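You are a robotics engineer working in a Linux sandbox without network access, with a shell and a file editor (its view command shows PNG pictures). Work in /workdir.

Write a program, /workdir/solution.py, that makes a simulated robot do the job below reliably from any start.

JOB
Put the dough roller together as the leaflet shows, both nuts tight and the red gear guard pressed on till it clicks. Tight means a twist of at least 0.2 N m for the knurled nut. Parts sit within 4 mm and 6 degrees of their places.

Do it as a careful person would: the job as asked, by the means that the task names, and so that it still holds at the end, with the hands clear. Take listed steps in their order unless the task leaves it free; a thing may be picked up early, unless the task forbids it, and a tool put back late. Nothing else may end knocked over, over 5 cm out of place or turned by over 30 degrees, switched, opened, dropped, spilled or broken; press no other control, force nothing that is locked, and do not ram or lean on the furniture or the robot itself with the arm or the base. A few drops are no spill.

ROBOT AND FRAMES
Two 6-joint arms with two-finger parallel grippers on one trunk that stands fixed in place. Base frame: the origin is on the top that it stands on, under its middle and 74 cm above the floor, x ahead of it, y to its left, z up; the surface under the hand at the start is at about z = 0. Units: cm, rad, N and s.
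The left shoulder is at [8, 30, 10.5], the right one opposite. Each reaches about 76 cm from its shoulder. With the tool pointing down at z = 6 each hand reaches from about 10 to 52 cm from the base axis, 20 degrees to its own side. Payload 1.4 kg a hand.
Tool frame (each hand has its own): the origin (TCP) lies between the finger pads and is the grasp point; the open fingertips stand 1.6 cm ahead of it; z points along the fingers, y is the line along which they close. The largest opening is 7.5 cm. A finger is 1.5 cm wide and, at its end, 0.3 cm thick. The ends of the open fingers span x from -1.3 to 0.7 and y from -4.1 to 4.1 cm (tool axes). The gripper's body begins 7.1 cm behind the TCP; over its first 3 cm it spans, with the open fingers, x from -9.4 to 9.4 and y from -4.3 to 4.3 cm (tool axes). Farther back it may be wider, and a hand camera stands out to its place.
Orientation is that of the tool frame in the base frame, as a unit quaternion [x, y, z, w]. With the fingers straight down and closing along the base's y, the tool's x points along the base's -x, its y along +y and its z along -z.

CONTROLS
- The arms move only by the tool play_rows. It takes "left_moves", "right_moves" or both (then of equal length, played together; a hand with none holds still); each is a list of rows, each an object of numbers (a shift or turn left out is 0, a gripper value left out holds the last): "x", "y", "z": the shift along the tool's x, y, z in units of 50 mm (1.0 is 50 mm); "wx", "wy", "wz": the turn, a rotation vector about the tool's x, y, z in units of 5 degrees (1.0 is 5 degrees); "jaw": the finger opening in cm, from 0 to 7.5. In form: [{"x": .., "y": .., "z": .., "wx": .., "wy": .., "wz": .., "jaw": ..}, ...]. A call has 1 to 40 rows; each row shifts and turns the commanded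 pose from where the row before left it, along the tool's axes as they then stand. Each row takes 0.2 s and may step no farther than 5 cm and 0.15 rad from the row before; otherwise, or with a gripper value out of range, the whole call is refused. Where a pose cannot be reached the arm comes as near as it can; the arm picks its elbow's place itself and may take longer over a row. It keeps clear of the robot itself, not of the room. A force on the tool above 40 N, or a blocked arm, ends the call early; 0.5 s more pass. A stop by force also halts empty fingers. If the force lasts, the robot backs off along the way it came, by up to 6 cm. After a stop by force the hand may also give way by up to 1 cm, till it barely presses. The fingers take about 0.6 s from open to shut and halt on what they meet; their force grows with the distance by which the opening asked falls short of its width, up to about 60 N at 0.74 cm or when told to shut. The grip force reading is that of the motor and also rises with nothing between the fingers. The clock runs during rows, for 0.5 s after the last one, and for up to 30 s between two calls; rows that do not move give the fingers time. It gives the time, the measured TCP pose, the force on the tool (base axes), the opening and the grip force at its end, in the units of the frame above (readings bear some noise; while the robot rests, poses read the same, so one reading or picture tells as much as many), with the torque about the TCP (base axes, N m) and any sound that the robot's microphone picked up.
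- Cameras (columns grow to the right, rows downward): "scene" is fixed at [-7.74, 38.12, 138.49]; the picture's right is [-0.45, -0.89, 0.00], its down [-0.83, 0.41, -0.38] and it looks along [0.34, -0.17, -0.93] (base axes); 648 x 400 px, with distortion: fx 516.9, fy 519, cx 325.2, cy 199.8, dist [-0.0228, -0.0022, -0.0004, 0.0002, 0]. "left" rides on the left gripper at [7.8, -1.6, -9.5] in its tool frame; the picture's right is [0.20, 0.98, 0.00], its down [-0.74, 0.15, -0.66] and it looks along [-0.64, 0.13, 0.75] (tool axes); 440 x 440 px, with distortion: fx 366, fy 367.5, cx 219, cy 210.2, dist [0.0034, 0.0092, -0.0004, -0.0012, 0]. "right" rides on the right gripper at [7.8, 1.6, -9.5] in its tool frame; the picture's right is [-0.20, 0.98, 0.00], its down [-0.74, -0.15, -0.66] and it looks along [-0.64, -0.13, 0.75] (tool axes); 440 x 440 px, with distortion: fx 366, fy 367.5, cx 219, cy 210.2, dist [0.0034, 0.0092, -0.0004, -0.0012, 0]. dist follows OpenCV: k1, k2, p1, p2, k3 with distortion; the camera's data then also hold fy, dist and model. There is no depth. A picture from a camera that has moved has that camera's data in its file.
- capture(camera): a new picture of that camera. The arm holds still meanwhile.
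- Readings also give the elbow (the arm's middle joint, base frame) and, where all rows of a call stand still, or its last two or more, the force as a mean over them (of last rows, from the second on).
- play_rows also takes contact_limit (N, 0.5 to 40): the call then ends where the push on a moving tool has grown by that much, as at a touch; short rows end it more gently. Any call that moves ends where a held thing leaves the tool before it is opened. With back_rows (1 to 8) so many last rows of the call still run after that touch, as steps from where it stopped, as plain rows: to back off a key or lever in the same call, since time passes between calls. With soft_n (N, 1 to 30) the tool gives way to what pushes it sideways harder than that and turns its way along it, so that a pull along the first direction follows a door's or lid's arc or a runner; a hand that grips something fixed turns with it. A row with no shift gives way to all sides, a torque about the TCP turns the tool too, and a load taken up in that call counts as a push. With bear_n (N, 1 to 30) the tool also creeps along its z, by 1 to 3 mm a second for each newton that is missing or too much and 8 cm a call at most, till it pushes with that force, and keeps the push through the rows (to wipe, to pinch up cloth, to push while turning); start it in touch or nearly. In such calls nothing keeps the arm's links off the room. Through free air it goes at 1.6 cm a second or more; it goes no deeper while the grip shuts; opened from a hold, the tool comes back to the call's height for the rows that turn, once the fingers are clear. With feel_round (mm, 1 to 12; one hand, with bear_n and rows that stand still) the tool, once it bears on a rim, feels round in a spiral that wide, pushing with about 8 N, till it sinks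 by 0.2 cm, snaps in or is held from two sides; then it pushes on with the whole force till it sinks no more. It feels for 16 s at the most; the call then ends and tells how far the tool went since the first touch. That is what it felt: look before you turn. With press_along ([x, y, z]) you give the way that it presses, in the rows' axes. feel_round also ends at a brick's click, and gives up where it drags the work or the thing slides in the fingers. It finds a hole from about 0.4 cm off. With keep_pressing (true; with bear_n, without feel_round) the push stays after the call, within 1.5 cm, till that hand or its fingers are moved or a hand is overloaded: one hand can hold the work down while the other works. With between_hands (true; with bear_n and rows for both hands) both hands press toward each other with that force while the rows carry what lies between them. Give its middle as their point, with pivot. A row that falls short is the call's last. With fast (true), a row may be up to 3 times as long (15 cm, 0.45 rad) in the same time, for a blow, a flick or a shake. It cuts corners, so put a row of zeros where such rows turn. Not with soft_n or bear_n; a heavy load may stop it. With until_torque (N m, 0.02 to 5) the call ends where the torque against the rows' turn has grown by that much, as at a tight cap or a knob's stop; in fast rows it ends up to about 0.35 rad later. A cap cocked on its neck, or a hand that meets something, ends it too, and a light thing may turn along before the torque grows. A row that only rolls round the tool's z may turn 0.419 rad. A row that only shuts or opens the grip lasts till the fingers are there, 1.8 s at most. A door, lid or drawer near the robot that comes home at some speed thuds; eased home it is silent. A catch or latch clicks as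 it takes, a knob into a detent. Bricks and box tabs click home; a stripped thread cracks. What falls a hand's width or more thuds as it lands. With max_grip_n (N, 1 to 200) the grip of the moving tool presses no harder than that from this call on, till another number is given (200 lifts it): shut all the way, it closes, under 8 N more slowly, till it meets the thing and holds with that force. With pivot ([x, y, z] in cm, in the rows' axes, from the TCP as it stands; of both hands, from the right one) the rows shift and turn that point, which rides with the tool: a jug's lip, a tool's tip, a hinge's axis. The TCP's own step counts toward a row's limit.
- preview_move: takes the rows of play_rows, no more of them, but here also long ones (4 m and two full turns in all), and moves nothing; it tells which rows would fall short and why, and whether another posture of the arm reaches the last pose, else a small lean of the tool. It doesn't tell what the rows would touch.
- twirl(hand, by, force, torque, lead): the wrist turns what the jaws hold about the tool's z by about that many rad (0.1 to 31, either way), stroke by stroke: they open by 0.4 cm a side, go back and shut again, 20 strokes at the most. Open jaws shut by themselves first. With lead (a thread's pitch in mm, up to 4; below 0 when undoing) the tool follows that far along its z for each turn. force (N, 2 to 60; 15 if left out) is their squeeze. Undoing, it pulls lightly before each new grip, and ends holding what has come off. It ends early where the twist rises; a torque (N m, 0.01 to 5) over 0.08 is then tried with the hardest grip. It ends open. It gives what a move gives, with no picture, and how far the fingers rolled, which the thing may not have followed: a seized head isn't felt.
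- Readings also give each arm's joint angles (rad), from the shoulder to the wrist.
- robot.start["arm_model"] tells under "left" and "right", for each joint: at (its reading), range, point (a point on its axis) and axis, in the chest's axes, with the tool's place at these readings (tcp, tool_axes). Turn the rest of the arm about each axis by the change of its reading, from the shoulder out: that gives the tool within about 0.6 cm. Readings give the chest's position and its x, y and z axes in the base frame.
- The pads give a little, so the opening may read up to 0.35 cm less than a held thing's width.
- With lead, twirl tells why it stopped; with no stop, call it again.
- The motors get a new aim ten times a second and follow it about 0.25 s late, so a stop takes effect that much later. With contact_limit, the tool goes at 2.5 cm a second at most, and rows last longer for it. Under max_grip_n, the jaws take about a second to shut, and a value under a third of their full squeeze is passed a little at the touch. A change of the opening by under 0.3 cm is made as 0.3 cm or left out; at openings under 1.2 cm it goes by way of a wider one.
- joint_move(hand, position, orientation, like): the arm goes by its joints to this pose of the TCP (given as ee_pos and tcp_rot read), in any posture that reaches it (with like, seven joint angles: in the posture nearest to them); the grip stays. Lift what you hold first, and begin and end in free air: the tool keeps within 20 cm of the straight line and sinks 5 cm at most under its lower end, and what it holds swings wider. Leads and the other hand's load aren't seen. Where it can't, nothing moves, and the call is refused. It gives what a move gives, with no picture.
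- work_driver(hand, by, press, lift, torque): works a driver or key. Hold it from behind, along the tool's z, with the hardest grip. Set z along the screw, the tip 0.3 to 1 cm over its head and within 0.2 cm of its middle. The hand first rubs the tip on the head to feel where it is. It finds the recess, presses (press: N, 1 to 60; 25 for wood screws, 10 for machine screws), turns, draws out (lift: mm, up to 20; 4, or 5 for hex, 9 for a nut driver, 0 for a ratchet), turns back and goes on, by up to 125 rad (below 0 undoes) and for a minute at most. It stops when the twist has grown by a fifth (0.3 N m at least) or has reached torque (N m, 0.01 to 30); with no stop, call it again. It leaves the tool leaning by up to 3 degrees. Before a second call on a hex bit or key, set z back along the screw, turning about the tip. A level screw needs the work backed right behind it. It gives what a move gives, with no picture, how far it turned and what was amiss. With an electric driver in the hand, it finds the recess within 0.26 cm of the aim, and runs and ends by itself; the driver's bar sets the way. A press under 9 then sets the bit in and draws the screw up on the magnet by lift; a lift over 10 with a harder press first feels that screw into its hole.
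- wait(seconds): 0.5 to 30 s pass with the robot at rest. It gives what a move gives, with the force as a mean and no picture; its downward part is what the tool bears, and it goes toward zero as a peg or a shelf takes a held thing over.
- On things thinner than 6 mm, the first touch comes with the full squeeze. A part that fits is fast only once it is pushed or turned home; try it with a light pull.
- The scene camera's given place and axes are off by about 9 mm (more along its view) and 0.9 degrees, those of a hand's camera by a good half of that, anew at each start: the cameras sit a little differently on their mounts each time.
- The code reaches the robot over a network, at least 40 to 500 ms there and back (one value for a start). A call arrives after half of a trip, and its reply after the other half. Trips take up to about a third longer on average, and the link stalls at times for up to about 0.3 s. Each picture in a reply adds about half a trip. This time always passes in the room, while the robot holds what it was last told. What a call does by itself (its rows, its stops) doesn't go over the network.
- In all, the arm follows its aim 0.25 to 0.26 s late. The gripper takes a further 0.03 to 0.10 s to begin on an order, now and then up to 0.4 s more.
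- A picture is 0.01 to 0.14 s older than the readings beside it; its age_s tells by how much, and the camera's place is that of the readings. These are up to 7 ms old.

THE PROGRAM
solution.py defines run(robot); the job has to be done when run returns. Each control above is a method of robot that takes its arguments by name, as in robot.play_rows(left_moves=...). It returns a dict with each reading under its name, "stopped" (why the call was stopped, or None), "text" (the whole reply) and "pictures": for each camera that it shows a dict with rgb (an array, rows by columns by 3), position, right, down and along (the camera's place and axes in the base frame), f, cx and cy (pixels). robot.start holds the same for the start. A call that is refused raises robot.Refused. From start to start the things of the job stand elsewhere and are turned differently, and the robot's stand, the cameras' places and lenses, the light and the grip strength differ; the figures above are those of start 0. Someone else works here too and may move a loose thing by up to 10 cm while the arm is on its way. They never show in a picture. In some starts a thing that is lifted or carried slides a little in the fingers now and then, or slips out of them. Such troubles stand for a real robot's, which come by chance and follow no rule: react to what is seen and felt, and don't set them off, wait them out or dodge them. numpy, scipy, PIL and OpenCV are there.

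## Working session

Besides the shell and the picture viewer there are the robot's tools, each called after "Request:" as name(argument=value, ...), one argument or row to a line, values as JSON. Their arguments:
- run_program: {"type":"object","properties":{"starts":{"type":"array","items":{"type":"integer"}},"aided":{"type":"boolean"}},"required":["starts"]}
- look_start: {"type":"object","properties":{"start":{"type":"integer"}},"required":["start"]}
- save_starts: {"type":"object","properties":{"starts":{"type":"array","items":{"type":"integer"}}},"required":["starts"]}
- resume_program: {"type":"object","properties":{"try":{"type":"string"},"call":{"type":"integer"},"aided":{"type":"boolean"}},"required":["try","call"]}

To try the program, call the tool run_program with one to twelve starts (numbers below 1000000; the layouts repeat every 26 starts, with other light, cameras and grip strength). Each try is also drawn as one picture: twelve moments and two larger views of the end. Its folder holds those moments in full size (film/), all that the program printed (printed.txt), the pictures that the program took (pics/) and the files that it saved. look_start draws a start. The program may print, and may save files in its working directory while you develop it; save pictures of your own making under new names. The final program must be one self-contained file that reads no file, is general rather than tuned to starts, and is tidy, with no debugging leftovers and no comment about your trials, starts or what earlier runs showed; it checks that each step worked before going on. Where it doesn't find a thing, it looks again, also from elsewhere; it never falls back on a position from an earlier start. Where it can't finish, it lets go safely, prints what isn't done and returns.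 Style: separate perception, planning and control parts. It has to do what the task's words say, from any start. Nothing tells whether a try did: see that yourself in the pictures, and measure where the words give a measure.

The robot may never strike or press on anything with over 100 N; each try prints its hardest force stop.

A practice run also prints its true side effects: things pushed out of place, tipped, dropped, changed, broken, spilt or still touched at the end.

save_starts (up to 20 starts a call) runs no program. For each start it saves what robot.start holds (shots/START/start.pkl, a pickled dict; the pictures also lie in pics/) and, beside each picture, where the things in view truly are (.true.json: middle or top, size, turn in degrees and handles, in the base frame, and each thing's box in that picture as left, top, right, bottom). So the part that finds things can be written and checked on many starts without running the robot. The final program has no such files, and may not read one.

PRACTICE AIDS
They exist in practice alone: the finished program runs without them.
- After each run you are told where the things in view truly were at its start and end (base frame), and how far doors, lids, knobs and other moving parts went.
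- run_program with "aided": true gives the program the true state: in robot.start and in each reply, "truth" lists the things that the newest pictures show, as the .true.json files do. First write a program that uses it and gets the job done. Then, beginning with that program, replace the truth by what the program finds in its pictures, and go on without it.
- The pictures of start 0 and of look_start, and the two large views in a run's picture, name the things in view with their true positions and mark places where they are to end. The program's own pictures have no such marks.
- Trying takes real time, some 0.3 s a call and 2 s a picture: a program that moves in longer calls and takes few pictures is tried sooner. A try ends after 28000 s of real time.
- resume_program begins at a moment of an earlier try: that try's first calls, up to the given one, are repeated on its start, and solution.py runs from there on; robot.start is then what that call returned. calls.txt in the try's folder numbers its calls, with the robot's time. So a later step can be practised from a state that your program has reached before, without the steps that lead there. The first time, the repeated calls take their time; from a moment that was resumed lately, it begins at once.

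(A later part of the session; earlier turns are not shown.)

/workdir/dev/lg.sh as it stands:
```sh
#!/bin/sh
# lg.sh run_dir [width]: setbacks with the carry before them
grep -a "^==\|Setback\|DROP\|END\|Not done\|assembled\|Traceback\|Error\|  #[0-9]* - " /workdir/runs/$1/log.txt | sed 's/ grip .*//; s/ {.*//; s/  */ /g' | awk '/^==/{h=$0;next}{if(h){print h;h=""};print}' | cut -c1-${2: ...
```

Request:
run_program(
  starts=[59,63,64,71,72,80,135,127,56],
)

```text
start 59: the program ran to its end; ended at 1175 s after 495 calls; force stops 0; side effects: none; picture: runs/038_start59/film.png
truly, at the start (base frame, cm): roller frame middle [30.7, -16.4, 6.9], turned 10.0 degrees; short bearing middle [51.3, -32.2, 1.2], turned -81.0 degrees; tall bearing middle [14.3, -52.1, 2.1], turned 9.0 degrees; bearing cap middle [14.6, -44.1, 0.6], turned 115.0 degrees; short bearing middle [35.7, -31.7, 1.2], turned -69.0 degrees; tall bearing middle [27.5, -35.2, 2.1], turned -62.0 degrees; bearing cap middle [36.6, -55.6, 0.6], turned 11.0 degrees; plain roll middle [36.3, 11.5, 4.6], turned -69.0 degrees; handwheel roll middle [43.8, 16.9, 4.6], turned -68.0 degrees; feed plate middle [49.9, -51.1, 0.9], turned -15.0 degrees; feed plate middle [26.7, -56.8, 0.9], turned -79.0 degrees; knurled nut middle [26.5, 0.4, 0.9], turned -164.0 degrees; knurled nut middle [25.8, 16.7, 0.9], turned -105.0 degrees; gear guard middle [7.9, -9.4, 6.0], turned -33.0 degrees; roll rest middle [40.2, 14.1, 2.4], turned -69.0 degrees; plate rest middle [44.6, -40.0, 0.6], turned -90.0 degrees
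truly, at the end (base frame, cm): roller frame middle [30.7, -16.4, 6.9], turned 10.0 degrees; short bearing middle [36.5, -15.4, 5.7], turned 10.0 degrees; tall bearing middle [36.5, -15.4, 9.0], turned 10.0 degrees; bearing cap middle [36.5, -15.4, 11.8], turned -169.0 degrees; tall bearing middle [22.5, -18.0, 9.0], turned 10.0 degrees; bearing cap middle [22.5, -17.8, 11.8], turned -169.0 degrees; plain roll middle [30.6, -16.5, 6.1], turned 10.0 degrees; handwheel roll middle [28.5, -16.9, 10.3], turned 10.0 degrees; feed plate middle [28.4, -10.2, 8.3], turned 10.0 degrees; feed plate middle [30.7, -23.1, 8.3], turned -170.0 degrees; knurled nut middle [36.9, -17.8, 13.2], turned -167.0 degrees; knurled nut middle [22.9, -20.4, 13.2], turned -135.0 degrees; gear guard middle [39.4, -14.8, 7.4], turned 10.0 degrees; plate rest middle [44.6, -40.0, 0.6], turned -90.0 degrees

start 63: the program ran to its end; ended at 1303 s after 566 calls; force stops 0; side effects: none; picture: runs/038_start63/film.png
truly, at the start (base frame, cm): roller frame middle [24.9, 35.7, 6.9], turned 175.0 degrees; short bearing middle [57.2, 2.1, 1.2], turned 140.0 degrees; tall bearing middle [11.1, -2.1, 2.1], turned -35.0 degrees; bearing cap middle [22.5, 18.4, 0.6], turned -90.0 degrees; short bearing middle [24.5, 12.9, 1.2], turned 169.0 degrees; tall bearing middle [41.6, 38.0, 2.1], turned -87.0 degrees; bearing cap middle [33.3, -4.2, 0.6], turned 154.0 degrees; plain roll middle [46.0, 54.5, 4.6], turned -99.0 degrees; handwheel roll middle [55.2, 55.2, 4.6], turned -99.0 degrees; feed plate middle [34.7, 12.5, 2.0], turned 59.0 degrees; feed plate middle [58.1, 19.7, 0.9], turned 66.0 degrees; knurled nut middle [20.0, 50.0, 0.9], turned -127.0 degrees; knurled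 nut middle [30.5, 62.6, 0.9], turned 98.0 degrees; gear guard middle [25.1, 72.8, 6.0], turned 20.0 degrees; plate rest middle [42.4, 8.5, 0.6], turned -89.0 degrees; rolling pin middle [66.6, -23.0, 2.8], turned 0.0 degrees
truly, at the end (base frame, cm): roller frame middle [24.9, 35.7, 6.9], turned 175.0 degrees; short bearing middle [19.1, 36.2, 5.7], turned -5.0 degrees; tall bearing middle [33.3, 35.0, 9.0], turned -5.0 degrees; bearing cap middle [33.2, 34.9, 11.8], turned 175.0 degrees; short bearing middle [33.3, 34.9, 5.7], turned 175.0 degrees; tall bearing middle [19.1, 36.3, 9.0], turned 175.0 degrees; bearing cap middle [19.1, 36.2, 11.8], turned -5.0 degrees; plain roll middle [25.2, 35.6, 6.1], turned 175.0 degrees; handwheel roll middle [27.4, 35.6, 10.3], turned 175.0 degrees; feed plate middle [26.8, 42.2, 8.3], turned 175.0 degrees; feed plate middle [25.6, 29.1, 8.3], turned 175.0 degrees; knurled nut middle [33.5, 37.4, 13.2], turned 75.0 degrees; knurled nut middle [19.3, 38.7, 13.2], turned 38.0 degrees; gear guard middle [16.1, 36.5, 7.4], turned 175.0 degrees; roll rest middle [49.5, 53.8, 2.4], turned -101.0 degrees

start 64: the program ran to its end; ended at 1508 s after 573 calls; force stops 0; side effects: none; picture: runs/038_start64/film.png
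truly, at the start (base frame, cm): roller frame middle [35.2, 13.6, 6.9], turned -164.0 degrees; short bearing middle [28.3, -29.1, 1.2], turned 113.0 degrees; tall bearing middle [12.5, -9.5, 2.1], turned 83.0 degrees; bearing cap middle [33.5, -4.8, 0.6], turned 10.0 degrees; short bearing middle [13.6, -2.5, 1.2], turned 124.0 degrees; tall bearing middle [59.1, 4.5, 2.1], turned 44.0 degrees; bearing cap middle [13.2, 8.9, 0.6], turned 36.0 degrees; plain roll middle [35.0, 41.7, 4.6], turned -74.0 degrees; handwheel roll middle [43.0, 46.3, 4.6], turned -74.0 degrees; feed plate middle [48.7, -24.4, 1.7], turned -116.0 degrees; feed plate middle [57.5, 19.4, 0.9], turned 74.0 degrees; knurled nut middle [27.9, 57.1, 0.9], turned -11.0 degrees; knurled nut middle [60.4, 36.0, 0.9], turned 119.0 degrees; gear guard middle [15.2, 46.6, 6.0], turned -112.0 degrees; roll rest middle [39.1, 44.0, 2.4], turned -74.0 degrees; plate rest middle [46.2, -14.4, 0.6], turned -116.0 degrees
truly, at the end (base frame, cm): roller frame middle [35.2, 13.5, 6.9], turned -164.0 degrees; short bearing middle [43.3, 15.8, 5.7], turned -164.0 degrees; tall bearing middle [29.6, 11.9, 9.0], turned 16.0 degrees; bearing cap middle [43.3, 16.0, 11.8], turned 16.0 degrees; tall bearing middle [43.3, 15.9, 9.0], turned 16.0 degrees; bearing cap middle [29.7, 11.9, 11.8], turned 16.0 degrees; plain roll middle [35.3, 13.5, 6.1], turned -164.0 degrees; handwheel roll middle [37.7, 14.3, 10.3], turned -164.0 degrees; feed plate middle [38.2, 7.6, 8.3], turned 16.0 degrees; feed plate middle [34.6, 20.1, 8.3], turned 16.0 degrees; knurled nut middle [28.9, 14.3, 13.2], turned 106.0 degrees; knurled nut middle [42.6, 18.3, 13.2], turned 135.0 degrees; gear guard middle [26.7, 11.1, 7.4], turned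 -164.0 degrees; roll rest middle [39.1, 44.0, 2.4], turned -74.0 degrees

start 71: the program ran to its end; ended at 1593 s after 689 calls; force stops 0; side effects: none; picture: runs/038_start71/film.png
truly, at the start (base frame, cm): roller frame middle [44.7, 25.0, 6.9], turned 85.0 degrees; short bearing middle [44.3, -3.9, 1.2], turned 175.0 degrees; tall bearing middle [29.8, 18.1, 2.1], turned 149.0 degrees; bearing cap middle [29.5, 5.1, 0.6], turned 175.0 degrees; short bearing middle [30.3, -8.8, 1.2], turned -135.0 degrees; tall bearing middle [20.9, 21.7, 2.1], turned 31.0 degrees; bearing cap middle [20.7, -6.3, 0.6], turned 87.0 degrees; plain roll middle [67.9, 14.8, 4.6], turned -162.0 degrees; handwheel roll middle [72.8, 6.9, 4.6], turned -162.0 degrees; feed plate middle [6.0, 13.4, 1.8], turned 8.0 degrees; feed plate middle [19.6, -3.4, 1.9], turned 64.0 degrees; knurled nut middle [60.7, -17.9, 0.9], turned 91.0 degrees; knurled nut middle [74.5, 25.0, 0.9], turned 69.0 degrees; gear guard middle [45.2, 7.9, 6.0], turned 32.0 degrees; leaflet middle [39.9, -33.7, 13.3], turned -177.0 degrees; roll rest middle [70.3, 10.7, 2.4], turned -162.0 degrees
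truly, at the end (base frame, cm): roller frame middle [44.7, 25.0, 6.9], turned 85.0 degrees; bearing cap middle [45.3, 30.9, 11.8], turned -95.0 degrees; tall bearing middle [43.9, 16.7, 9.0], turned 85.0 degrees; bearing cap middle [44.1, 16.7, 11.8], turned 85.0 degrees; plain roll middle [44.8, 24.9, 6.1], turned 85.0 degrees; handwheel roll middle [44.5, 22.7, 10.3], turned 85.0 degrees; feed plate middle [51.2, 23.1, 8.3], turned 84.0 degrees; feed plate middle [38.1, 24.4, 8.3], turned 86.0 degrees; knurled nut middle [47.7, 30.6, 13.2], turned 146.0 degrees; knurled nut middle [46.5, 16.5, 13.2], turned 29.0 degrees; gear guard middle [45.5, 33.9, 7.4], turned 85.0 degrees; leaflet middle [39.9, -33.7, 13.3], turned -177.0 degrees

start 72: the program ran to its end; ended at 2100 s after 763 calls; force stops 0; side effects: none; picture: runs/038_start72/film.png
truly, at the start (base frame, cm): roller frame middle [20.4, -12.0, 6.9], turned 10.0 degrees; tall bearing middle [13.2, -61.4, 2.1], turned 38.0 degrees; bearing cap middle [31.5, -59.6, 0.6], turned -33.0 degrees; short bearing middle [30.7, -29.9, 1.2], turned -55.0 degrees; tall bearing middle [26.9, -42.6, 2.1], turned -58.0 degrees; bearing cap middle [51.7, -53.7, 0.6], turned 92.0 degrees; plain roll middle [36.3, 15.9, 4.6], turned -94.0 degrees; handwheel roll middle [45.4, 17.4, 4.6], turned -94.0 degrees; feed plate middle [51.2, -30.5, 1.5], turned 88.0 degrees; feed plate middle [53.4, -45.5, 1.6], turned -9.0 degrees; knurled nut middle [49.8, -17.7, 0.9], turned 72.0 degrees; knurled nut middle [13.7, 20.5, 0.9], turned -20.0 degrees; gear guard middle [18.6, 3.4, 6.0], turned -72.0 degrees; roll rest middle [41.0, 16.6, 2.4], turned -94.0 degrees; plate rest middle [41.4, -40.7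, 0.6], turned -90.0 degrees
truly, at the end (base frame, cm): roller frame middle [20.4, -12.0, 6.9], turned 10.0 degrees; short bearing middle [12.2, -13.5, 5.7], turned 10.0 degrees; tall bearing middle [26.2, -11.1, 9.0], turned -170.0 degrees; bearing cap middle [12.2, -13.5, 11.8], turned 10.0 degrees; short bearing middle [26.2, -11.1, 5.7], turned 10.0 degrees; tall bearing middle [12.1, -13.5, 9.0], turned 10.0 degrees; bearing cap middle [26.2, -11.1, 11.8], turned -170.0 degrees; plain roll middle [20.4, -12.1, 6.1], turned 10.0 degrees; handwheel roll middle [18.1, -12.5, 10.3], turned 10.0 degrees; feed plate middle [20.3, -18.6, 8.3], turned -170.0 degrees; feed plate middle [18.1, -5.8, 8.3], turned 10.0 degrees; knurled nut middle [26.6, -13.5, 13.2], turned 50.0 degrees; knurled nut middle [12.6, -15.9, 13.2], turned -149.0 degrees; gear guard middle [29.1, -10.5, 7.4], turned 10.0 degrees; plate rest middle [41.4, -40.7, 0.6], turned -90.0 degrees

start 80: the program ran to its end; ended at 1338 s after 443 calls; force stops 0; side effects: none; picture: runs/038_start80/film.png
truly, at the start (base frame, cm): roller frame middle [26.8, 9.1, 6.9], turned 94.0 degrees; short bearing middle [10.8, -16.8, 1.2], turned 168.0 degrees; tall bearing middle [12.5, -8.3, 2.1], turned 11.0 degrees; bearing cap middle [30.5, -12.8, 0.6], turned 98.0 degrees; short bearing middle [58.2, -5.7, 1.2], turned -170.0 degrees; tall bearing middle [20.4, -26.3, 2.1], turned 69.0 degrees; bearing cap middle [41.7, -20.7, 0.6], turned 36.0 degrees; plain roll middle [33.7, 39.2, 4.6], turned -96.0 degrees; handwheel roll middle [42.9, 40.4, 4.6], turned -96.0 degrees; feed plate middle [51.3, -19.7, 1.5], turned 7.0 degrees; feed plate middle [49.9, 11.8, 0.9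], turned -117.0 degrees; knurled nut middle [24.4, 46.3, 0.9], turned 149.0 degrees; knurled nut middle [20.5, 39.6, 0.9], turned 25.0 degrees; gear guard middle [55.3, 28.5, 6.0], turned 31.0 degrees; roll rest middle [38.4, 39.7, 2.4], turned -96.0 degrees; plate rest middle [44.6, -10.0, 0.6], turned -90.0 degrees
truly, at the end (base frame, cm): roller frame middle [26.8, 9.1, 6.9], turned 94.0 degrees; short bearing middle [10.8, -16.8, 1.2], turned 168.0 degrees; tall bearing middle [12.5, -8.3, 2.1], turned 11.0 degrees; bearing cap middle [30.5, -12.8, 0.6], turned 98.0 degrees; short bearing middle [27.4, 0.7, 5.7], turned -86.0 degrees; tall bearing middle [20.4, -26.3, 2.1], turned 69.0 degrees; bearing cap middle [41.7, -20.7, 0.6], turned 36.0 degrees; plain roll middle [33.7, 39.2, 4.6], turned -96.0 degrees; handwheel roll middle [42.9, 40.4, 4.6], turned -96.0 degrees; feed plate middle [50.2, -25.8, 0.9], turned 53.0 degrees; feed plate middle [49.9, 11.8, 0.9], turned -117.0 degrees; knurled nut middle [24.4, 46.3, 0.9], turned 149.0 degrees; knurled nut middle [20.5, 39.6, 0.9], turned 25.0 degrees; gear guard middle [55.3, 28.5, 6.0], turned 31.0 degrees; roll rest middle [38.4, 39.7, 2.4], turned -96.0 degrees
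GAVE UP

start 135: the program ran to its end; ended at 2397 s after 950 calls; force stops 0; side effects: none; picture: runs/038_start135/film.png
truly, at the start (base frame, cm): roller frame middle [56.4, 17.0, 6.9], turned 92.0 degrees; short bearing middle [35.5, 21.1, 1.2], turned 67.0 degrees; tall bearing middle [52.9, -1.5, 2.1], turned -175.0 degrees; bearing cap middle [18.2, 19.9, 0.6], turned -157.0 degrees; short bearing middle [28.9, 6.2, 1.2], turned 177.0 degrees; tall bearing middle [33.0, -29.5, 2.1], turned -87.0 degrees; bearing cap middle [16.7, 3.0, 0.6], turned -9.0 degrees; plain roll middle [38.2, 38.6, 4.6], turned -79.0 degrees; handwheel roll middle [46.7, 42.5, 4.6], turned -79.0 degrees; feed plate middle [24.7, -28.4, 0.9], turned 92.0 degrees; feed plate middle [50.2, -18.1, 1.6], turned 106.0 degrees; knurled nut middle [24.2, 17.0, 0.9], turned -66.0 degrees; knurled nut middle [37.9, 63.5, 0.9], turned 98.0 degrees; gear guard middle [26.3, 42.1, 6.0], turned -179.0 degrees; roll rest middle [42.6, 40.5, 2.4], turned -79.0 degrees; plate rest middle [39.2, -14.2, 0.6], turned -66.0 degrees
truly, at the end (base frame, cm): roller frame middle [56.4, 16.9, 6.9], turned 92.0 degrees; tall bearing middle [56.8, 8.5, 9.0], turned -88.0 degrees; bearing cap middle [56.6, 8.6, 11.8], turned -88.0 degrees; short bearing middle [56.8, 8.5, 5.7], turned -88.0 degrees; tall bearing middle [56.3, 22.8, 9.0], turned -88.0 degrees; bearing cap middle [56.3, 22.7, 11.8], turned 92.0 degrees; plain roll middle [56.6, 16.7, 6.1], turned 92.0 degrees; handwheel roll middle [56.6, 14.3, 10.3], turned 92.0 degrees; feed plate middle [24.7, -28.4, 0.9], turned 92.0 degrees; feed plate middle [35.2, -0.1, 0.9], turned -142.0 degrees; knurled nut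 middle [64.5, 14.3, 2.3], turned -168.0 degrees; knurled nut middle [58.7, 22.9, 13.2], turned 20.0 degrees; gear guard middle [26.3, 42.1, 6.0], turned -179.0 degrees; roll rest middle [41.5, 40.2, 2.4], turned -79.0 degrees
GAVE UP

start 127: the program ran to its end; ended at 1437 s after 687 calls; force stops 0; side effects: none; picture: runs/038_start127/film.png
truly, at the start (base frame, cm): roller frame middle [53.2, -19.1, 6.9], turned 101.0 degrees; short bearing middle [59.0, -40.9, 1.2], turned -84.0 degrees; tall bearing middle [30.4, -44.4, 2.1], turned 71.0 degrees; bearing cap middle [22.3, -12.1, 0.6], turned 117.0 degrees; short bearing middle [37.6, -31.2, 1.2], turned 126.0 degrees; bearing cap middle [17.6, -62.3, 0.6], turned 149.0 degrees; plain roll middle [42.1, 10.3, 4.6], turned -59.0 degrees; handwheel roll middle [48.7, 16.9, 4.6], turned -59.0 degrees; feed plate middle [30.1, -19.9, 0.9], turned -179.0 degrees; feed plate middle [41.6, -52.7, 0.9], turned -177.0 degrees; knurled nut middle [21.7, 25.9, 0.9], turned 165.0 degrees; knurled nut middle [29.3, 4.7, 0.9], turned 156.0 degrees; gear guard middle [19.9, 7.8, 6.0], turned 164.0 degrees; plate rest middle [44.6, -40.0, 0.6], turned -90.0 degrees; roll rest middle [45.5, 13.6, 2.4], turned -59.0 degrees; leaflet middle [76.5, -10.8, 13.3], turned -88.0 degrees
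truly, at the end (base frame, cm): roller frame middle [53.2, -19.1, 6.9], turned 101.0 degrees; tall bearing middle [54.8, -27.2, 9.0], turned 101.0 degrees; bearing cap middle [52.0, -13.2, 11.8], turned 101.0 degrees; tall bearing middle [52.1, -13.3, 9.0], turned 101.0 degrees; bearing cap middle [54.9, -27.3, 11.8], turned -79.0 degrees; plain roll middle [53.3, -19.2, 6.1], turned 101.0 degrees; handwheel roll middle [53.8, -21.4, 10.3], turned 101.0 degrees; feed plate middle [59.9, -19.1, 8.3], turned 101.0 degrees; feed plate middle [47.0, -21.5, 8.3], turned -79.0 degrees; knurled nut middle [54.5, -12.8, 13.2], turned 92.0 degrees; knurled nut middle [57.2, -26.8, 13.2], turned 80.0 degrees; gear guard middle [51.5, -10.3, 7.4], turned 101.0 degrees; plate rest middle [44.6, -40.0, 0.6], turned -90.0 degrees

start 56: the program ran to its end; ended at 1358 s after 606 calls; force stops 0; side effects: none; picture: runs/038_start56/film.png
truly, at the start (base frame, cm): roller frame middle [24.9, 39.9, 6.9], turned 6.0 degrees; short bearing middle [25.4, 13.6, 1.2], turned 50.0 degrees; tall bearing middle [27.5, 23.0, 2.1], turned 64.0 degrees; bearing cap middle [20.0, 2.0, 0.6], turned -115.0 degrees; short bearing middle [30.2, 2.3, 1.2], turned -130.0 degrees; tall bearing middle [35.1, 21.5, 2.1], turned -121.0 degrees; bearing cap middle [44.7, -6.6, 0.6], turned -163.0 degrees; plain roll middle [33.0, 62.1, 4.6], turned -86.0 degrees; handwheel roll middle [41.8, 65.0, 4.6], turned -86.0 degrees; feed plate middle [58.2, 35.5, 0.9], turned -160.0 degrees; feed plate middle [51.7, -1.4, 1.6], turned -124.0 degrees; knurled nut middle [62.9, 44.3, 0.9], turned 158.0 degrees; knurled nut middle [9.1, 51.1, 0.9], turned -117.0 degrees; gear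 guard middle [24.0, 65.6, 6.0], turned -25.0 degrees; roll rest middle [37.6, 63.5, 2.4], turned -86.0 degrees; rolling pin middle [66.6, -23.0, 2.8], turned 0.0 degrees
truly, at the end (base frame, cm): roller frame middle [25.1, 40.1, 6.9], turned 5.0 degrees; short bearing middle [16.8, 39.4, 5.7], turned -175.0 degrees; tall bearing middle [16.8, 39.4, 9.0], turned -176.0 degrees; bearing cap middle [31.0, 40.7, 11.8], turned -173.0 degrees; short bearing middle [31.0, 40.7, 5.7], turned 6.0 degrees; tall bearing middle [31.0, 40.6, 9.0], turned 5.0 degrees; bearing cap middle [16.8, 39.2, 11.8], turned 5.0 degrees; plain roll middle [24.9, 40.1, 6.1], turned 6.0 degrees; handwheel roll middle [22.8, 39.9, 10.3], turned 4.0 degrees; feed plate middle [24.4, 33.4, 8.3], turned 5.0 degrees; feed plate middle [23.1, 46.5, 8.3], turned 5.0 degrees; knurled nut middle [17.0, 36.8, 13.2], turned 164.0 degrees; knurled nut middle [31.1, 38.2, 13.2], turned 178.0 degrees; gear guard middle [33.9, 41.0, 7.4], turned 5.0 degrees; roll rest middle [36.8, 63.2, 2.4], turned -85.0 degrees
```

```bash
cd /workdir; cat > dev/sb.sh <<'E'
#!/bin/sh
for d in /workdir/runs/$1_start*; do printf "%s: " ${d##*start}; grep -a "SABOT\|Setback\|found_on_base\|BUG\|Error\|assembled\|Not done" $d/log.txt | sed 's/Setback: the //; s/Setback: //; s/#[0-9]* //; s/  */ /g' | cut -c1-60 | uniq -c | awk '{$1=($1>1?$1"x":""); printf "%s;",$0}'; echo; done
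E
sh dev/sb.sh 038; sh dev/lg.sh 038_start80 150 | head -40
```

```text
127:  The dough roller is assembled.;
135:  nut is not to be seen on the frame;2x found_on_base False; no nut is to be found; found_on_base True;8x no way to bring the nut to its place; nut is not where it was; found_on_base False; no nut is to be found; found_on_base False; no nut is to be found; found_on_base False; no nut is to be found; found_on_base False; no nut is to be found; found_on_base False; no nut is to be found; Not done: gave up (dev);
56:  The dough roller is assembled.;
59:  The dough roller is assembled.;
63:  The dough roller is assembled.;
64:  nut slipped out of the fingers; The dough roller is assembled.;
71: 2x fingers do not get round the guard; The dough roller is assembled.;
72:  short bearing is not where it was; fingers do not get round the short bearing;3x short bearing is not where it was; handwheel roll slipped out of the fingers; fingers missed the handwheel roll; handwheel roll is not where the hand expects it; The dough roller is assembled.;
80: 2x short bearing is not where it was; plate is not where it was; short bearing is not where it was; no short bearing is to be found;2x short bearing is not where it was; plate is not where it was;2x short bearing is not where it was; plate is not where it was; short bearing is not where it was; no short bearing is to be found; short bearing is not where it was; plate is not where it was; short bearing is not where it was; Not done: gave up (dev);
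 #16 - short bearing [ 10.7 -16.9 -0. 165. 0. ]
Setback: the short bearing is not where it was
== #73 hunt short bearing
 #99 - short bearing [ 29.1 51.6 1.2 155. 90. ]
Setback: the short bearing is not where it was
== #109 hunt short bearing
 #136 - plate [49.8 11.7 -0. 64.3 0. ]
Setback: the plate is not where it was
 #143 - short bearing [ 10.7 -16.9 -0. 165. 0. ]
Setback: the short bearing is not where it was
== #153 hunt short bearing
Setback: no short bearing is to be found
 #184 - short bearing [ 10.7 -16.9 -0. 165. 0. ]
Setback: the short bearing is not where it was
== #194 hunt short bearing
 #207 - short bearing [ 45.6 22.4 2.4 95. 180. ]
Setback: the short bearing is not where it was
== #217 hunt short bearing
 #242 - plate [49.8 11.7 -0. 64.3 0. ]
Setback: the plate is not where it was
 #250 - short bearing [ 10.7 -16.9 -0. 165. 0. ]
Setback: the short bearing is not where it was
== #290 t876 carry plate right cost 6.1 stop from [ 51.2 -20.2 0.4 7.8 4.1] to [ 50. -26. -0. 53.1 0. ]
 #310 - short bearing [ 10.7 -16.9 -0. 165. 0. ]
Setback: the short bearing is not where it was
== #320 hunt short bearing
 #350 - plate [49.8 11.7 -0. 64.3 0. ]
Setback: the plate is not where it was
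 #357 - short bearing [ 10.7 -16.9 -0. 165. 0. ]
Setback: the short bearing is not where it was
== #367 hunt short bearing
Setback: no short bearing is to be found
 #396 - short bearing [ 10.7 -16.9 -0. 165. 0. ]
Setback: the short bearing is not where it was
== #406 hunt short bearing
 #434 - plate [49.8 11.7 -0. 64.3 0. ]
Setback: the plate is not where it was
 #441 - short bearing [ 10.7 -16.9 -0. 165. 0. ]
Setback: the short bearing is not where it was
Not done: gave up (dev)
```

```bash
cd /workdir; sed -n 1,45p runs/038_start80/log.txt | sed 's/  */ /g' | cut -c1-130; grep -a "recognise" runs/038_start80/log.txt | sed 's/  */ /g' | cut -c1-90 | sed -n '5,24p'
```

```text
 #0 + leaflet [ 64.9 22.7 -0. -101.1 0. ]
 #0 + frame [26.9 7.8 -0. 94.7 0. ]
 #0 + plate [ 51.6 -20.1 -0. 9.2 0. ]
 #0 + plate [49.8 11.7 -0. 64.3 0. ]
 #0 + handwheel roll [ 42.6 39. 4.6 -96.3 0. ]
 #0 + plain roll [ 44.3 -18.7 4.6 0. 0. ]
 #0 + roll rest [38.2 39.7 0. 84.5 0. ]
 #0 + plate rest [44.6 -9.9 -0. 90.9 0. ]
 #0 + rolling pin [ 65.6 -42.8 0. -1.2 0. ]
 #0 + cap [ 30.6 -13. -0. 100. 0. ]
 #0 + tall bearing [ 20.5 -26.5 -0. 65. 0. ]
 #0 + short bearing [58.2 -5.6 -0. 10. 0. ]
 #0 + short bearing [ 10.7 -16.9 -0. 165. 0. ]
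 #0 + tall bearing [12.7 -8.3 -0. 10. 0. ]
 #0 + nut [24.3 46.3 -0. 10. 0. ]
 #0 + cap [ 41.4 -21.1 -0. 40. 0. ]
 #0 + nut [20.5 39.5 -0. 10. 0. ]
 #5 + leaflet [ 64.6 22.7 -0. -101.1 0. ]
 #5 + frame [26.9 7.8 -0. 94.7 0. ]
 #5 + plate [ 51.6 -20.1 -0. 9.2 0. ]
 #5 + plate [49.8 11.7 -0. 64.3 0. ]
 #5 + handwheel roll [ 42.6 39.2 4.6 -96.3 0. ]
 #5 + plain roll [ 33.6 40.2 4.6 -95.6 0. ]
 #5 + guard [55.2 28.3 -0. 30.9 0. ]
 #5 + roll rest [38.2 39.7 0. 84.5 0. ]
 #5 + plate rest [44.6 -9.9 -0. 90.9 0. ]
 #5 + rolling pin [ 66.9 -43. 0. 0. 0. ]
 #5 + cap [ 30.6 -13. -0. 100. 0. ]
 #5 + cap [ 41.7 -20.9 -0. 35. 0. ]
 #5 + tall bearing [ 20.5 -26.5 -0. 65. 0. ]
 #5 + short bearing [58.2 -5.6 -0. 10. 0. ]
 #5 + short bearing [ 10.7 -16.9 -0. 165. 0. ]
 #5 + tall bearing [12.4 -8.3 -0. 10. 0. ]
 #5 + nut [24.3 46.3 -0. 10. 0. ]
 #5 + nut [ 20.5 39.5 -0. -10. 0. ]
SAVED 5 t20 cpu 16
 #8 frame l 0.66/1304 [27. 7.7 0. 94.8 0. ]
 #10 frame l 0.64/1273 [26.8 7.7 0. 93.9 0.1]
 #12 frame l 0.66/1160 [26.8 7.7 0. 93.7 0.2]
 #14 recognise short bearing False 0.62/418 UNFACED [ 10.7 -16.9 -0. 165. 0. ] 
 #16 recognise short bearing False 0.56/502 UNFACED [ 10.7 -16.9 -0. 165. 0. ] 
 #16 - short bearing [ 10.7 -16.9 -0. 165. 0. ]
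Setback: the short bearing is not where it was
 #16 free_hands False
SAVED 18 t72 cpu 35
 #97 recognise short bearing False 0.03/484 UNFACED [ 29.1 51.6 1.2 155. 90. ] 
 #99 recognise short bearing False 0.03/409 UNFACED [ 29.1 51.6 1.2 155. 90. ] 
 #131 recognise cap True 0.67/350 [ 41.6 -21.1 -0.3 36. 0.3] 
 #131 recognise plate True 0.81/671 [ 51.4 -20. 0.2 7.6 4.3] 
 #134 recognise plate False 0.66/666 UNFACED [49.8 11.7 -0. 64.3 0. ] 
 #136 recognise plate False 0.66/700 UNFACED [49.8 11.7 -0. 64.3 0. ] 
 #141 recognise short bearing False 0.54/468 UNFACED [ 10.7 -16.9 -0. 165. 0. ] 
 #143 recognise short bearing False 0.56/470 UNFACED [ 10.7 -16.9 -0. 165. 0. ] 
 #176 recognise plate True 0.73/678 [ 51.5 -20.2 0.2 7.6 4. ] 
 #182 recognise short bearing False 0.62/470 UNFACED [ 10.7 -16.9 -0. 165. 0. ] 
 #184 recognise short bearing False 0.60/382 UNFACED [ 10.7 -16.9 -0. 165. 0. ] 
 #205 recognise short bearing False 0.06/387 UNFACED [ 45.6 22.4 2.4 95. 180. ] 
 #207 recognise short bearing False 0.06/385 UNFACED [ 45.6 22.4 2.4 95. 180. ] 
 #237 recognise plate True 0.77/682 [ 51.3 -20.1 0.1 7.7 4.9] 
 #240 recognise plate False 0.58/692 UNFACED [49.8 11.7 -0. 64.3 0. ] 
 #242 recognise plate False 0.66/666 UNFACED [49.8 11.7 -0. 64.3 0. ] 
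 #248 recognise short bearing False 0.60/468 UNFACED [ 10.7 -16.9 -0. 165. 0. ] 
 #250 recognise short bearing False 0.59/471 UNFACED [ 10.7 -16.9 -0. 165. 0. ] 
 #288 recognise plate True 0.69/682 [ 51.4 -20.3 0.4 7.6 4.4] 
 #290 recognise plate True 0.74/666 [ 51.2 -20.2 0.4 7.8 4.1] 
```

```bash
cd /workdir && ls && wc -l src/*.py && ls runs | tail -20 && cp -r src old/src_038 && sh dev/sb.sh 038 | head -80
```

```text
dev
exp
mk.sh
old
pics
resume.txt
runs
shots
solution.py
src
start0
   246 src/a_geometry.py
   163 src/b_kinematics.py
   263 src/c_parts.py
   224 src/d_edges.py
   182 src/d_tints.py
    87 src/e_calibration.py
   115 src/f_world.py
   250 src/g_sight.py
   226 src/h_space.py
   264 src/i_grips.py
   205 src/j_arms.py
   176 src/k_scout.py
   219 src/l_handler.py
   135 src/m_job.py
  2755 total
036_start73
036_start79
036_start86
037_start214
037_start215
037_start218
037_start219
037_start220
037_start222
037_start227
037_start228
038_start127
038_start135
038_start56
038_start59
038_start63
038_start64
038_start71
038_start72
038_start80
127:  The dough roller is assembled.;
135:  nut is not to be seen on the frame;2x found_on_base False; no nut is to be found; found_on_base True;8x no way to bring the nut to its place; nut is not where it was; found_on_base False; no nut is to be found; found_on_base False; no nut is to be found; found_on_base False; no nut is to be found; found_on_base False; no nut is to be found; found_on_base False; no nut is to be found; Not done: gave up (dev);
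56:  The dough roller is assembled.;
59:  The dough roller is assembled.;
63:  The dough roller is assembled.;
64:  nut slipped out of the fingers; The dough roller is assembled.;
71: 2x fingers do not get round the guard; The dough roller is assembled.;
72:  short bearing is not where it was; fingers do not get round the short bearing;3x short bearing is not where it was; handwheel roll slipped out of the fingers; fingers missed the handwheel roll; handwheel roll is not where the hand expects it; The dough roller is assembled.;
80: 2x short bearing is not where it was; plate is not where it was; short bearing is not where it was; no short bearing is to be found;2x short bearing is not where it was; plate is not where it was;2x short bearing is not where it was; plate is not where it was; short bearing is not where it was; no short bearing is to be found; short bearing is not where it was; plate is not where it was; short bearing is not where it was; Not done: gave up (dev);
```

```bash
cd /workdir && cat src/g_sight.py
```

```text
# ======================================================================================
# Perception: keeping what is known up to date
# ======================================================================================

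def size_rank(thing):
    return next(rank for rank, group in enumerate(BY_SIZE) if thing.kind in group)


class Overview:
    """The table as the fixed camera has shown it. Where an arm is in the way, an earlier picture fills in."""

    def __init__(self, world, shot):
        self.world, self.picture, self.refuted = world, Picture(shot), []
        self.tint, self.known = np.zeros(self.picture.rgb.shape, np.float32), np.zeros(self.picture.veil.shape, bool)
        self.register()
        self.add(shot)

    def robot_solids(self):
        world = self.world
        arms = [arm_solids(side, world.postures[side] + world.calibration.errors[side][:6], world.openings[side]) for side in SIDES]
        return sum(arms + [hold.thing.bulk for hold in world.holds.values() if hold], MAST)

    def register(self):
        """Corrects the camera's given pose by where the robot's feet show."""
        picture, given = self.picture, inv(self.picture.pose)
        fitter = EdgeFitter(picture, FEET)
        picture.veil = picture.silhouette(self.robot_solids(), given)
        T = fitter.slide(given, 22)
        picture.veil = picture.silhouette(self.robot_solids(), T)
        trust = carried(firmness(0.6, 0.6, 0.9, 0.01, 0.01, 0.01), given)
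        picture.pose = inv(fitter.refine(T, given, trust, (3, 2, 1.4, 1, 0.8)).pose)

    def add(self, shot):
        picture = Picture(shot)
        picture.pose = self.picture.pose
        picture.veil = picture.silhouette(self.robot_solids() + COLUMNS + FEET.solids, inv(picture.pose), 4)
        fresh = picture.veil == 0
        self.tint[fresh], self.known[fresh] = tints_of(picture)[fresh], True
        self.world.outline = table_outline(picture, self.tint, self.known)
        grid = np.array([(x, y, 0) for x in range(-4, 72, 2) for y in range(-90, 91, 2)], float)
        out = np.min([np.linalg.norm(grid[:, :2] - shoulder(side)[:2], axis=1) for side in SIDES], 0)
        self.world.spots = grid[(out > 8) & (out < 62) & (depth_within(self.world.outline, grid) > 1)]

    def forget(self, thing):
        """Drops what the pictures showed of a thing, as it is about to be elsewhere."""
        self.known[self.picture.silhouette(thing.bulk, inv(self.picture.pose), 4) > 0] = False

    def shows(self, places):
        """Which places on the table have been seen, with nothing in front of them."""
        self.picture.veil = self.picture.silhouette([solid for thing in self.world.things if thing.kind is not LEAFLET
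                                                     for solid in thing.bulk], inv(self.picture.pose), 2) | ~self.known
        return self.picture.shows(self.picture.project(places))

    def take_stock(self):
        """Strikes off the things that the pictures no longer bear out, and searches for the missing ones."""
        world = self.world
        finder = Finder(self.picture, self.tint, self.known, world.outline)
        for thing in world.seated.values():
            finder.claim(thing)
        for thing in sorted(world.things, key=size_rank):
            if thing not in world.seated.values() and not world.is_held(thing):
                here, near = (finder.match(thing.kind, thing.pose, reach) for reach in (0.8, 3))
                least = max(Finder.GOOD, 0.75 * near.quality) if thing.kind is FRAME or not thing.exact else 0
                if here.seen > 0.5 and here.quality < least:
                    world.lose(thing)
                else:
                    finder.claim(thing)
        for find in finder.search(world.missing(), world.strayed, self.refuted):
            world.add(find.kind, find.pose)


class Sight:
    """Takes pictures and measures things in them."""

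    FOUND, SURE = 0.4, 0.48

    def __init__(self, robot, world, arms):
        self.robot, self.world, self.arms = robot, world, arms
        self.overview = Overview(world, robot.start['pictures']['scene'])
        self.given, self.mounts, self.finger_shots = {}, {}, {side: [] for side in SIDES}
        for side in SIDES:
            picture = Picture(robot.start['pictures'][side])
            self.given[side] = inv(arms.read[side]) @ picture.pose
            self.learn_mount(side, picture)

    def overlook(self):
        self.overview.add(self.robot.capture(camera='scene')['pictures']['scene'])

    def learn_mount(self, side, picture):
        self.finger_shots[side].append(finger_fit(picture, self.given[side], self.world.openings[side]))
        self.mounts[side] = find_mount(self.given[side], self.finger_shots[side])

    def look(self, side):
        self.arms.come_to_rest(side)
        picture = Picture(self.robot.capture(camera=side)['pictures'][side])
        self.arms.note(side, picture.pose @ inv(self.given[side]))
        if not self.world.holds[side] and len(self.finger_shots[side]) < 8 and self.world.openings[side] > 3:
            self.learn_mount(side, picture)
        picture.side = side
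        picture.pose = self.world.tool(side) @ self.mounts[side]
        picture.veil = picture.silhouette(fingers(round(self.world.openings[side], 1)).solids, inv(self.mounts[side]), 3)
        picture.veil[385:] = 1
        return picture

    def finder(self, picture, on_base=False):
        small, other = picture.halved(), other_side(picture.side)
        robot = COLUMNS + FEET.solids + MAST + arm_solids(other, self.world.postures[other], self.world.openings[other])
        ahead = [solid for solid in robot if apply(inv(small.pose), solid.corners)[:, 2].min() > 1]
        small.veil |= small.silhouette(ahead, inv(small.pose), 2)
        outline = apply(self.world.frame.pose, BASE_CORNERS * 1.25)[:, :2] if on_base else self.world.outline
        return Finder(small, tints_of(small), small.veil == 0, outline, on_base)

    def fitter(self, picture, thing):
        """An edge fitter for a thing, which leaves out what other things hide of it."""
        eye, reach = picture.pose[:3, 3], thing.kind.shape.radius
        way, screens = thing.middle - eye, []
        for other in self.world.things:
            along = np.clip((other.middle - eye) @ way / (way @ way), 0, 1)
            if other is not thing and other.exact and np.linalg.norm(eye + along * way - other.middle) < reach + other.kind.shape.radius:
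                screens.append((other.kind.shape, picture.local(other.pose)))
        return EdgeFitter(picture, thing.kind.shape, screens)

    def frame_in(self, picture):
        """Measures the frame and learns from it where the hand is. Returns the frame's pose as this picture has it. Where
        little of it shows, that only touches up what was known."""
        world, side = self.world, picture.side
        fitter, T = self.fitter(picture, world.frame), picture.local(world.frame.pose)
        for loose in (False, True)[not world.calibration.is_sound(side):]:
            if loose:
                fit = fitter.refine(fitter.slide(T, 70), T, firmness(2, 2, 2, 0.1, 0.1, 0.1), (8, 6, 4, 3, 2, 1.4, 1, 0.8))
            else:
                fit = fitter.refine(T, T, firmness(0.4, 0.4, 0.4, 0.02, 0.02, 0.02))
            if fit.support > self.FOUND and fit.count > 150:
                world.calibration.add(side, world.postures[side], self.mounts[side] @ fit.pose, fit.information)
                world.frame.exact = True
                world.refresh()
                picture.pose = world.tool(side) @ self.mounts[side]
                return picture.pose @ fit.pose
        fit = fitter.refine(T, T, firmness(0.15, 0.15, 0.15, 0.005, 0.005, 0.005))
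        return picture.pose @ fit.pose if fit.support > 0.5 and fit.count > 35 else world.frame.pose

    def held_in(self, picture):
        """Checks how the held part sits between the fingers, and follows it if it has slid. Returns whether it was found.
        A plate may show little but its long edges, which hardly tell its distance, so it takes more to believe that it has."""
        hold, mount = self.world.holds[picture.side], self.mounts[picture.side]
        fitter, T = self.fitter(picture, hold.thing), inv(mount) @ hold.pose
        trust = carried(firmness(0.4, 0.05, 0.3, 0.01, 0.1, 0.01), hold.pose)
        weight, gain = (10, 0.12) if hold.thing.kind is PLATE else (1, 0.03)
        best = fitter.refine(T, T, firmness(*[1e-5] * 6), (0.8,))
        for fit, margin in ((fitter.refine(T, T, weight * trust, (3, 2, 1.4, 1, 0.8)), 0.03),
                            (fitter.refine(fitter.slide(T, 40), T, trust, (6, 4, 3, 2, 1.4, 1, 0.8)), gain)):
            if fit.support > max(0.35, best.support + margin):
                best, hold.pose = fit, hold.thing.kind.twin_nearest(mount @ fit.pose, hold.pose)
        self.world.refresh()
        return best.support > 0.3

    def rest_fit(self, picture, thing, T, slant=0.02, reach=0):
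        """The fit, in the base frame, of a thing that lies about at the pose T, give or take a slant. The smaller the
        thing shows, the less its size says about its distance, and the more its expected height counts."""
        fitter, start, shape = self.fitter(picture, thing), picture.local(T), thing.kind.shape
        trust = carried(firmness(1.5, 1.5, 0.4 + 4 * slant, slant, slant, 0.2), pose(R=T[:3, :3]))
        fit = fitter.refine(fitter.slide(start, reach) if reach else start, start, trust, (6, 4, 3, 2, 1.4, 1, 0.8))
        ray = picture.pose[:3, :3] @ apply(fit.pose, shape.middle)
        excess = picture.pose[2, 3] + ray[2] - apply(T, shape.middle)[2]
        doubt = (0.4 * (ray @ ray) / (picture.focal[0] * shape.radius) / (0.25 + slant * shape.radius)) ** 2
        floor = BASE_TOP + 0.05 if self.world.is_on_base(Thing(thing.kind, T)) else -0.7
        spare = apply(picture.pose @ fit.pose, shape.corners)[:, 2].min() - floor
        fit.pose = shifted(picture.pose @ fit.pose, -ray / min(ray[2], -5) * min(excess * doubt / (1 + doubt), spare))
        return fit

    def thing_in(self, picture, thing, reaches=(0,), support=FOUND):
        """Measures a thing within so many pixels of where it is thought to be. Returns whether it was found."""
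        fit = max((self.rest_fit(picture, thing, thing.pose, reach=reach) for reach in reaches), key=lambda fit: fit.support)
        if fit.support > support:
            thing.pose, thing.exact = thing.kind.twin_nearest(fit.pose, thing.pose), True
        return fit.support > support

    def is_gone(self, side, thing):
        """Measures a thing that the hand is about to grip. Returns whether the camera shows that it is not there."""
        picture = self.look(side)
        in_view = len(self.fitter(picture, thing).in_view(picture.local(thing.pose))) > 70
        return in_view and not any(self.thing_in(picture, thing, reaches, self.SURE) for reaches in ((0, 14, 40), (70, 110)))

    def may_lean(self, thing):
        """Plates are laid out leaning; other parts lean only after they have been moved, and only if something props them."""
        props = Space([other.bulk for other in self.world.things if other is not thing])
        return (thing.kind is PLATE or thing.kind in self.world.strayed) and props.gaps(apply(thing.pose, part_skin(thing.kind, 1.5))) < 1.5

    def facing(self, finder, thing, T):
        """A standing guard has nearly the same edges from the front as from behind, so its paint has to tell which way it
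        faces. Returns its pose, and whether the view does tell; if not, it is taken to face as was thought."""
        if thing.kind is not GUARD or not GUARD.is_upright(T):
            return T, True
        both = [T, T @ HALF_TURN]
        scores = [finder.match(GUARD, each, 0.1).score for each in both]
        if min(scores) < 0.94 * max(scores):
            return both[np.argmax(scores)], True
        return min(both, key=lambda each: distance(each, thing.pose)[1]), False

    def recognise(self, picture, finder, thing):
        """How a loose thing lies, by its paint and its edges (None if it is not to be seen), and whether its facing is plain."""
        kind, found, best = thing.kind, None, 0
        finds = finder.finds_at(kind, finder.picture.project(thing.middle), 2.5, kind.ways if kind in self.world.strayed else kind.usual)
        starts = [turned(find.pose, apply(find.pose, kind.shape.middle), yaw) for find in finds
                  if find.quality > 0.3 and find.score > 0.6 * finds[0].score for yaw in np.arange(0, kind.period(find.pose), np.pi)]
        for start, slant in itertools.product(starts + [thing.pose], (0.02, 0.15)[:1 + self.may_lean(thing)]):
            fit = self.rest_fit(picture, thing, start, slant, 14 * (start is thing.pose))
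            paint = finder.match(kind, fit.pose, 0.1)
            merit = fit.support + 0.5 * paint.score / max(finds[0].score, 1) - 0.3 * slant + 0.03 * kind.is_upright(fit.pose)
            if merit > best and fit.support > (self.FOUND if paint.quality > 0.5 else self.SURE):
                found, best = fit.pose, merit
        return (None, False) if found is None else self.facing(finder, thing, found)

    def recognise_around(self, side, target):
        """Measures what lies close to a loose part, and then recognises the part itself."""
        picture, near, on_base = self.look(side), Space([target.bulk]), self.world.is_on_base(target)
        if on_base:
            self.frame_in(picture)
        finder = self.finder(picture, on_base)
        for thing in sorted(self.world.things, key=size_rank):
            if thing is not target and thing.kind is not LEAFLET and near.gaps(apply(thing.pose, part_skin(thing.kind, 1.5))) < Space.FAR:
                if not thing.exact and finder.match(thing.kind, thing.pose, 0).seen > 0.75:
                    T = self.recognise(picture, finder, thing)[0]
                    if T is not None and thing.kind.lie_alike(T, thing.pose):
                        thing.pose, thing.exact = T, True
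                if thing.exact:
                    finder.claim(thing)
        return self.recognise(picture, finder, target)

    def search_with(self, side, on_base=False):
        """Searches a hand's view for the missing things. Returns which of the table's spots it showed."""
        picture, world = self.look(side), self.world
        finder, kinds = self.finder(picture, on_base), SMALL_PARTS if on_base else [FRAME] + [stage[0].kind for stage in STAGES]
        for thing in world.things:
            finder.claim(thing)
        finder.picture.veil = np.uint8(finder.scores['known'] == 0)
        for find in finder.search([kind for kind in world.missing() if kind in kinds], world.missing(), self.overview.refuted):
            if find.seen > 0.4:
                world.add(find.kind, find.pose)
        near = np.linalg.norm(world.spots - picture.pose[:3, 3], axis=1) < 60
        return near & finder.picture.shows(finder.picture.project(world.spots), 15)

    def off_seat(self, side, step, thing, support=FOUND):
        """Looks for a part at a step's seat. Returns its pose in the seat's axes, or None if it is not to be seen there."""
        picture = self.look(side)
        seat = self.frame_in(picture) @ step.seat
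        thing.pose = shifted(seat, UP * self.world.slack.get(step, 0))
        return inv(seat) @ thing.pose if self.thing_in(picture, thing, support=support) else None
```

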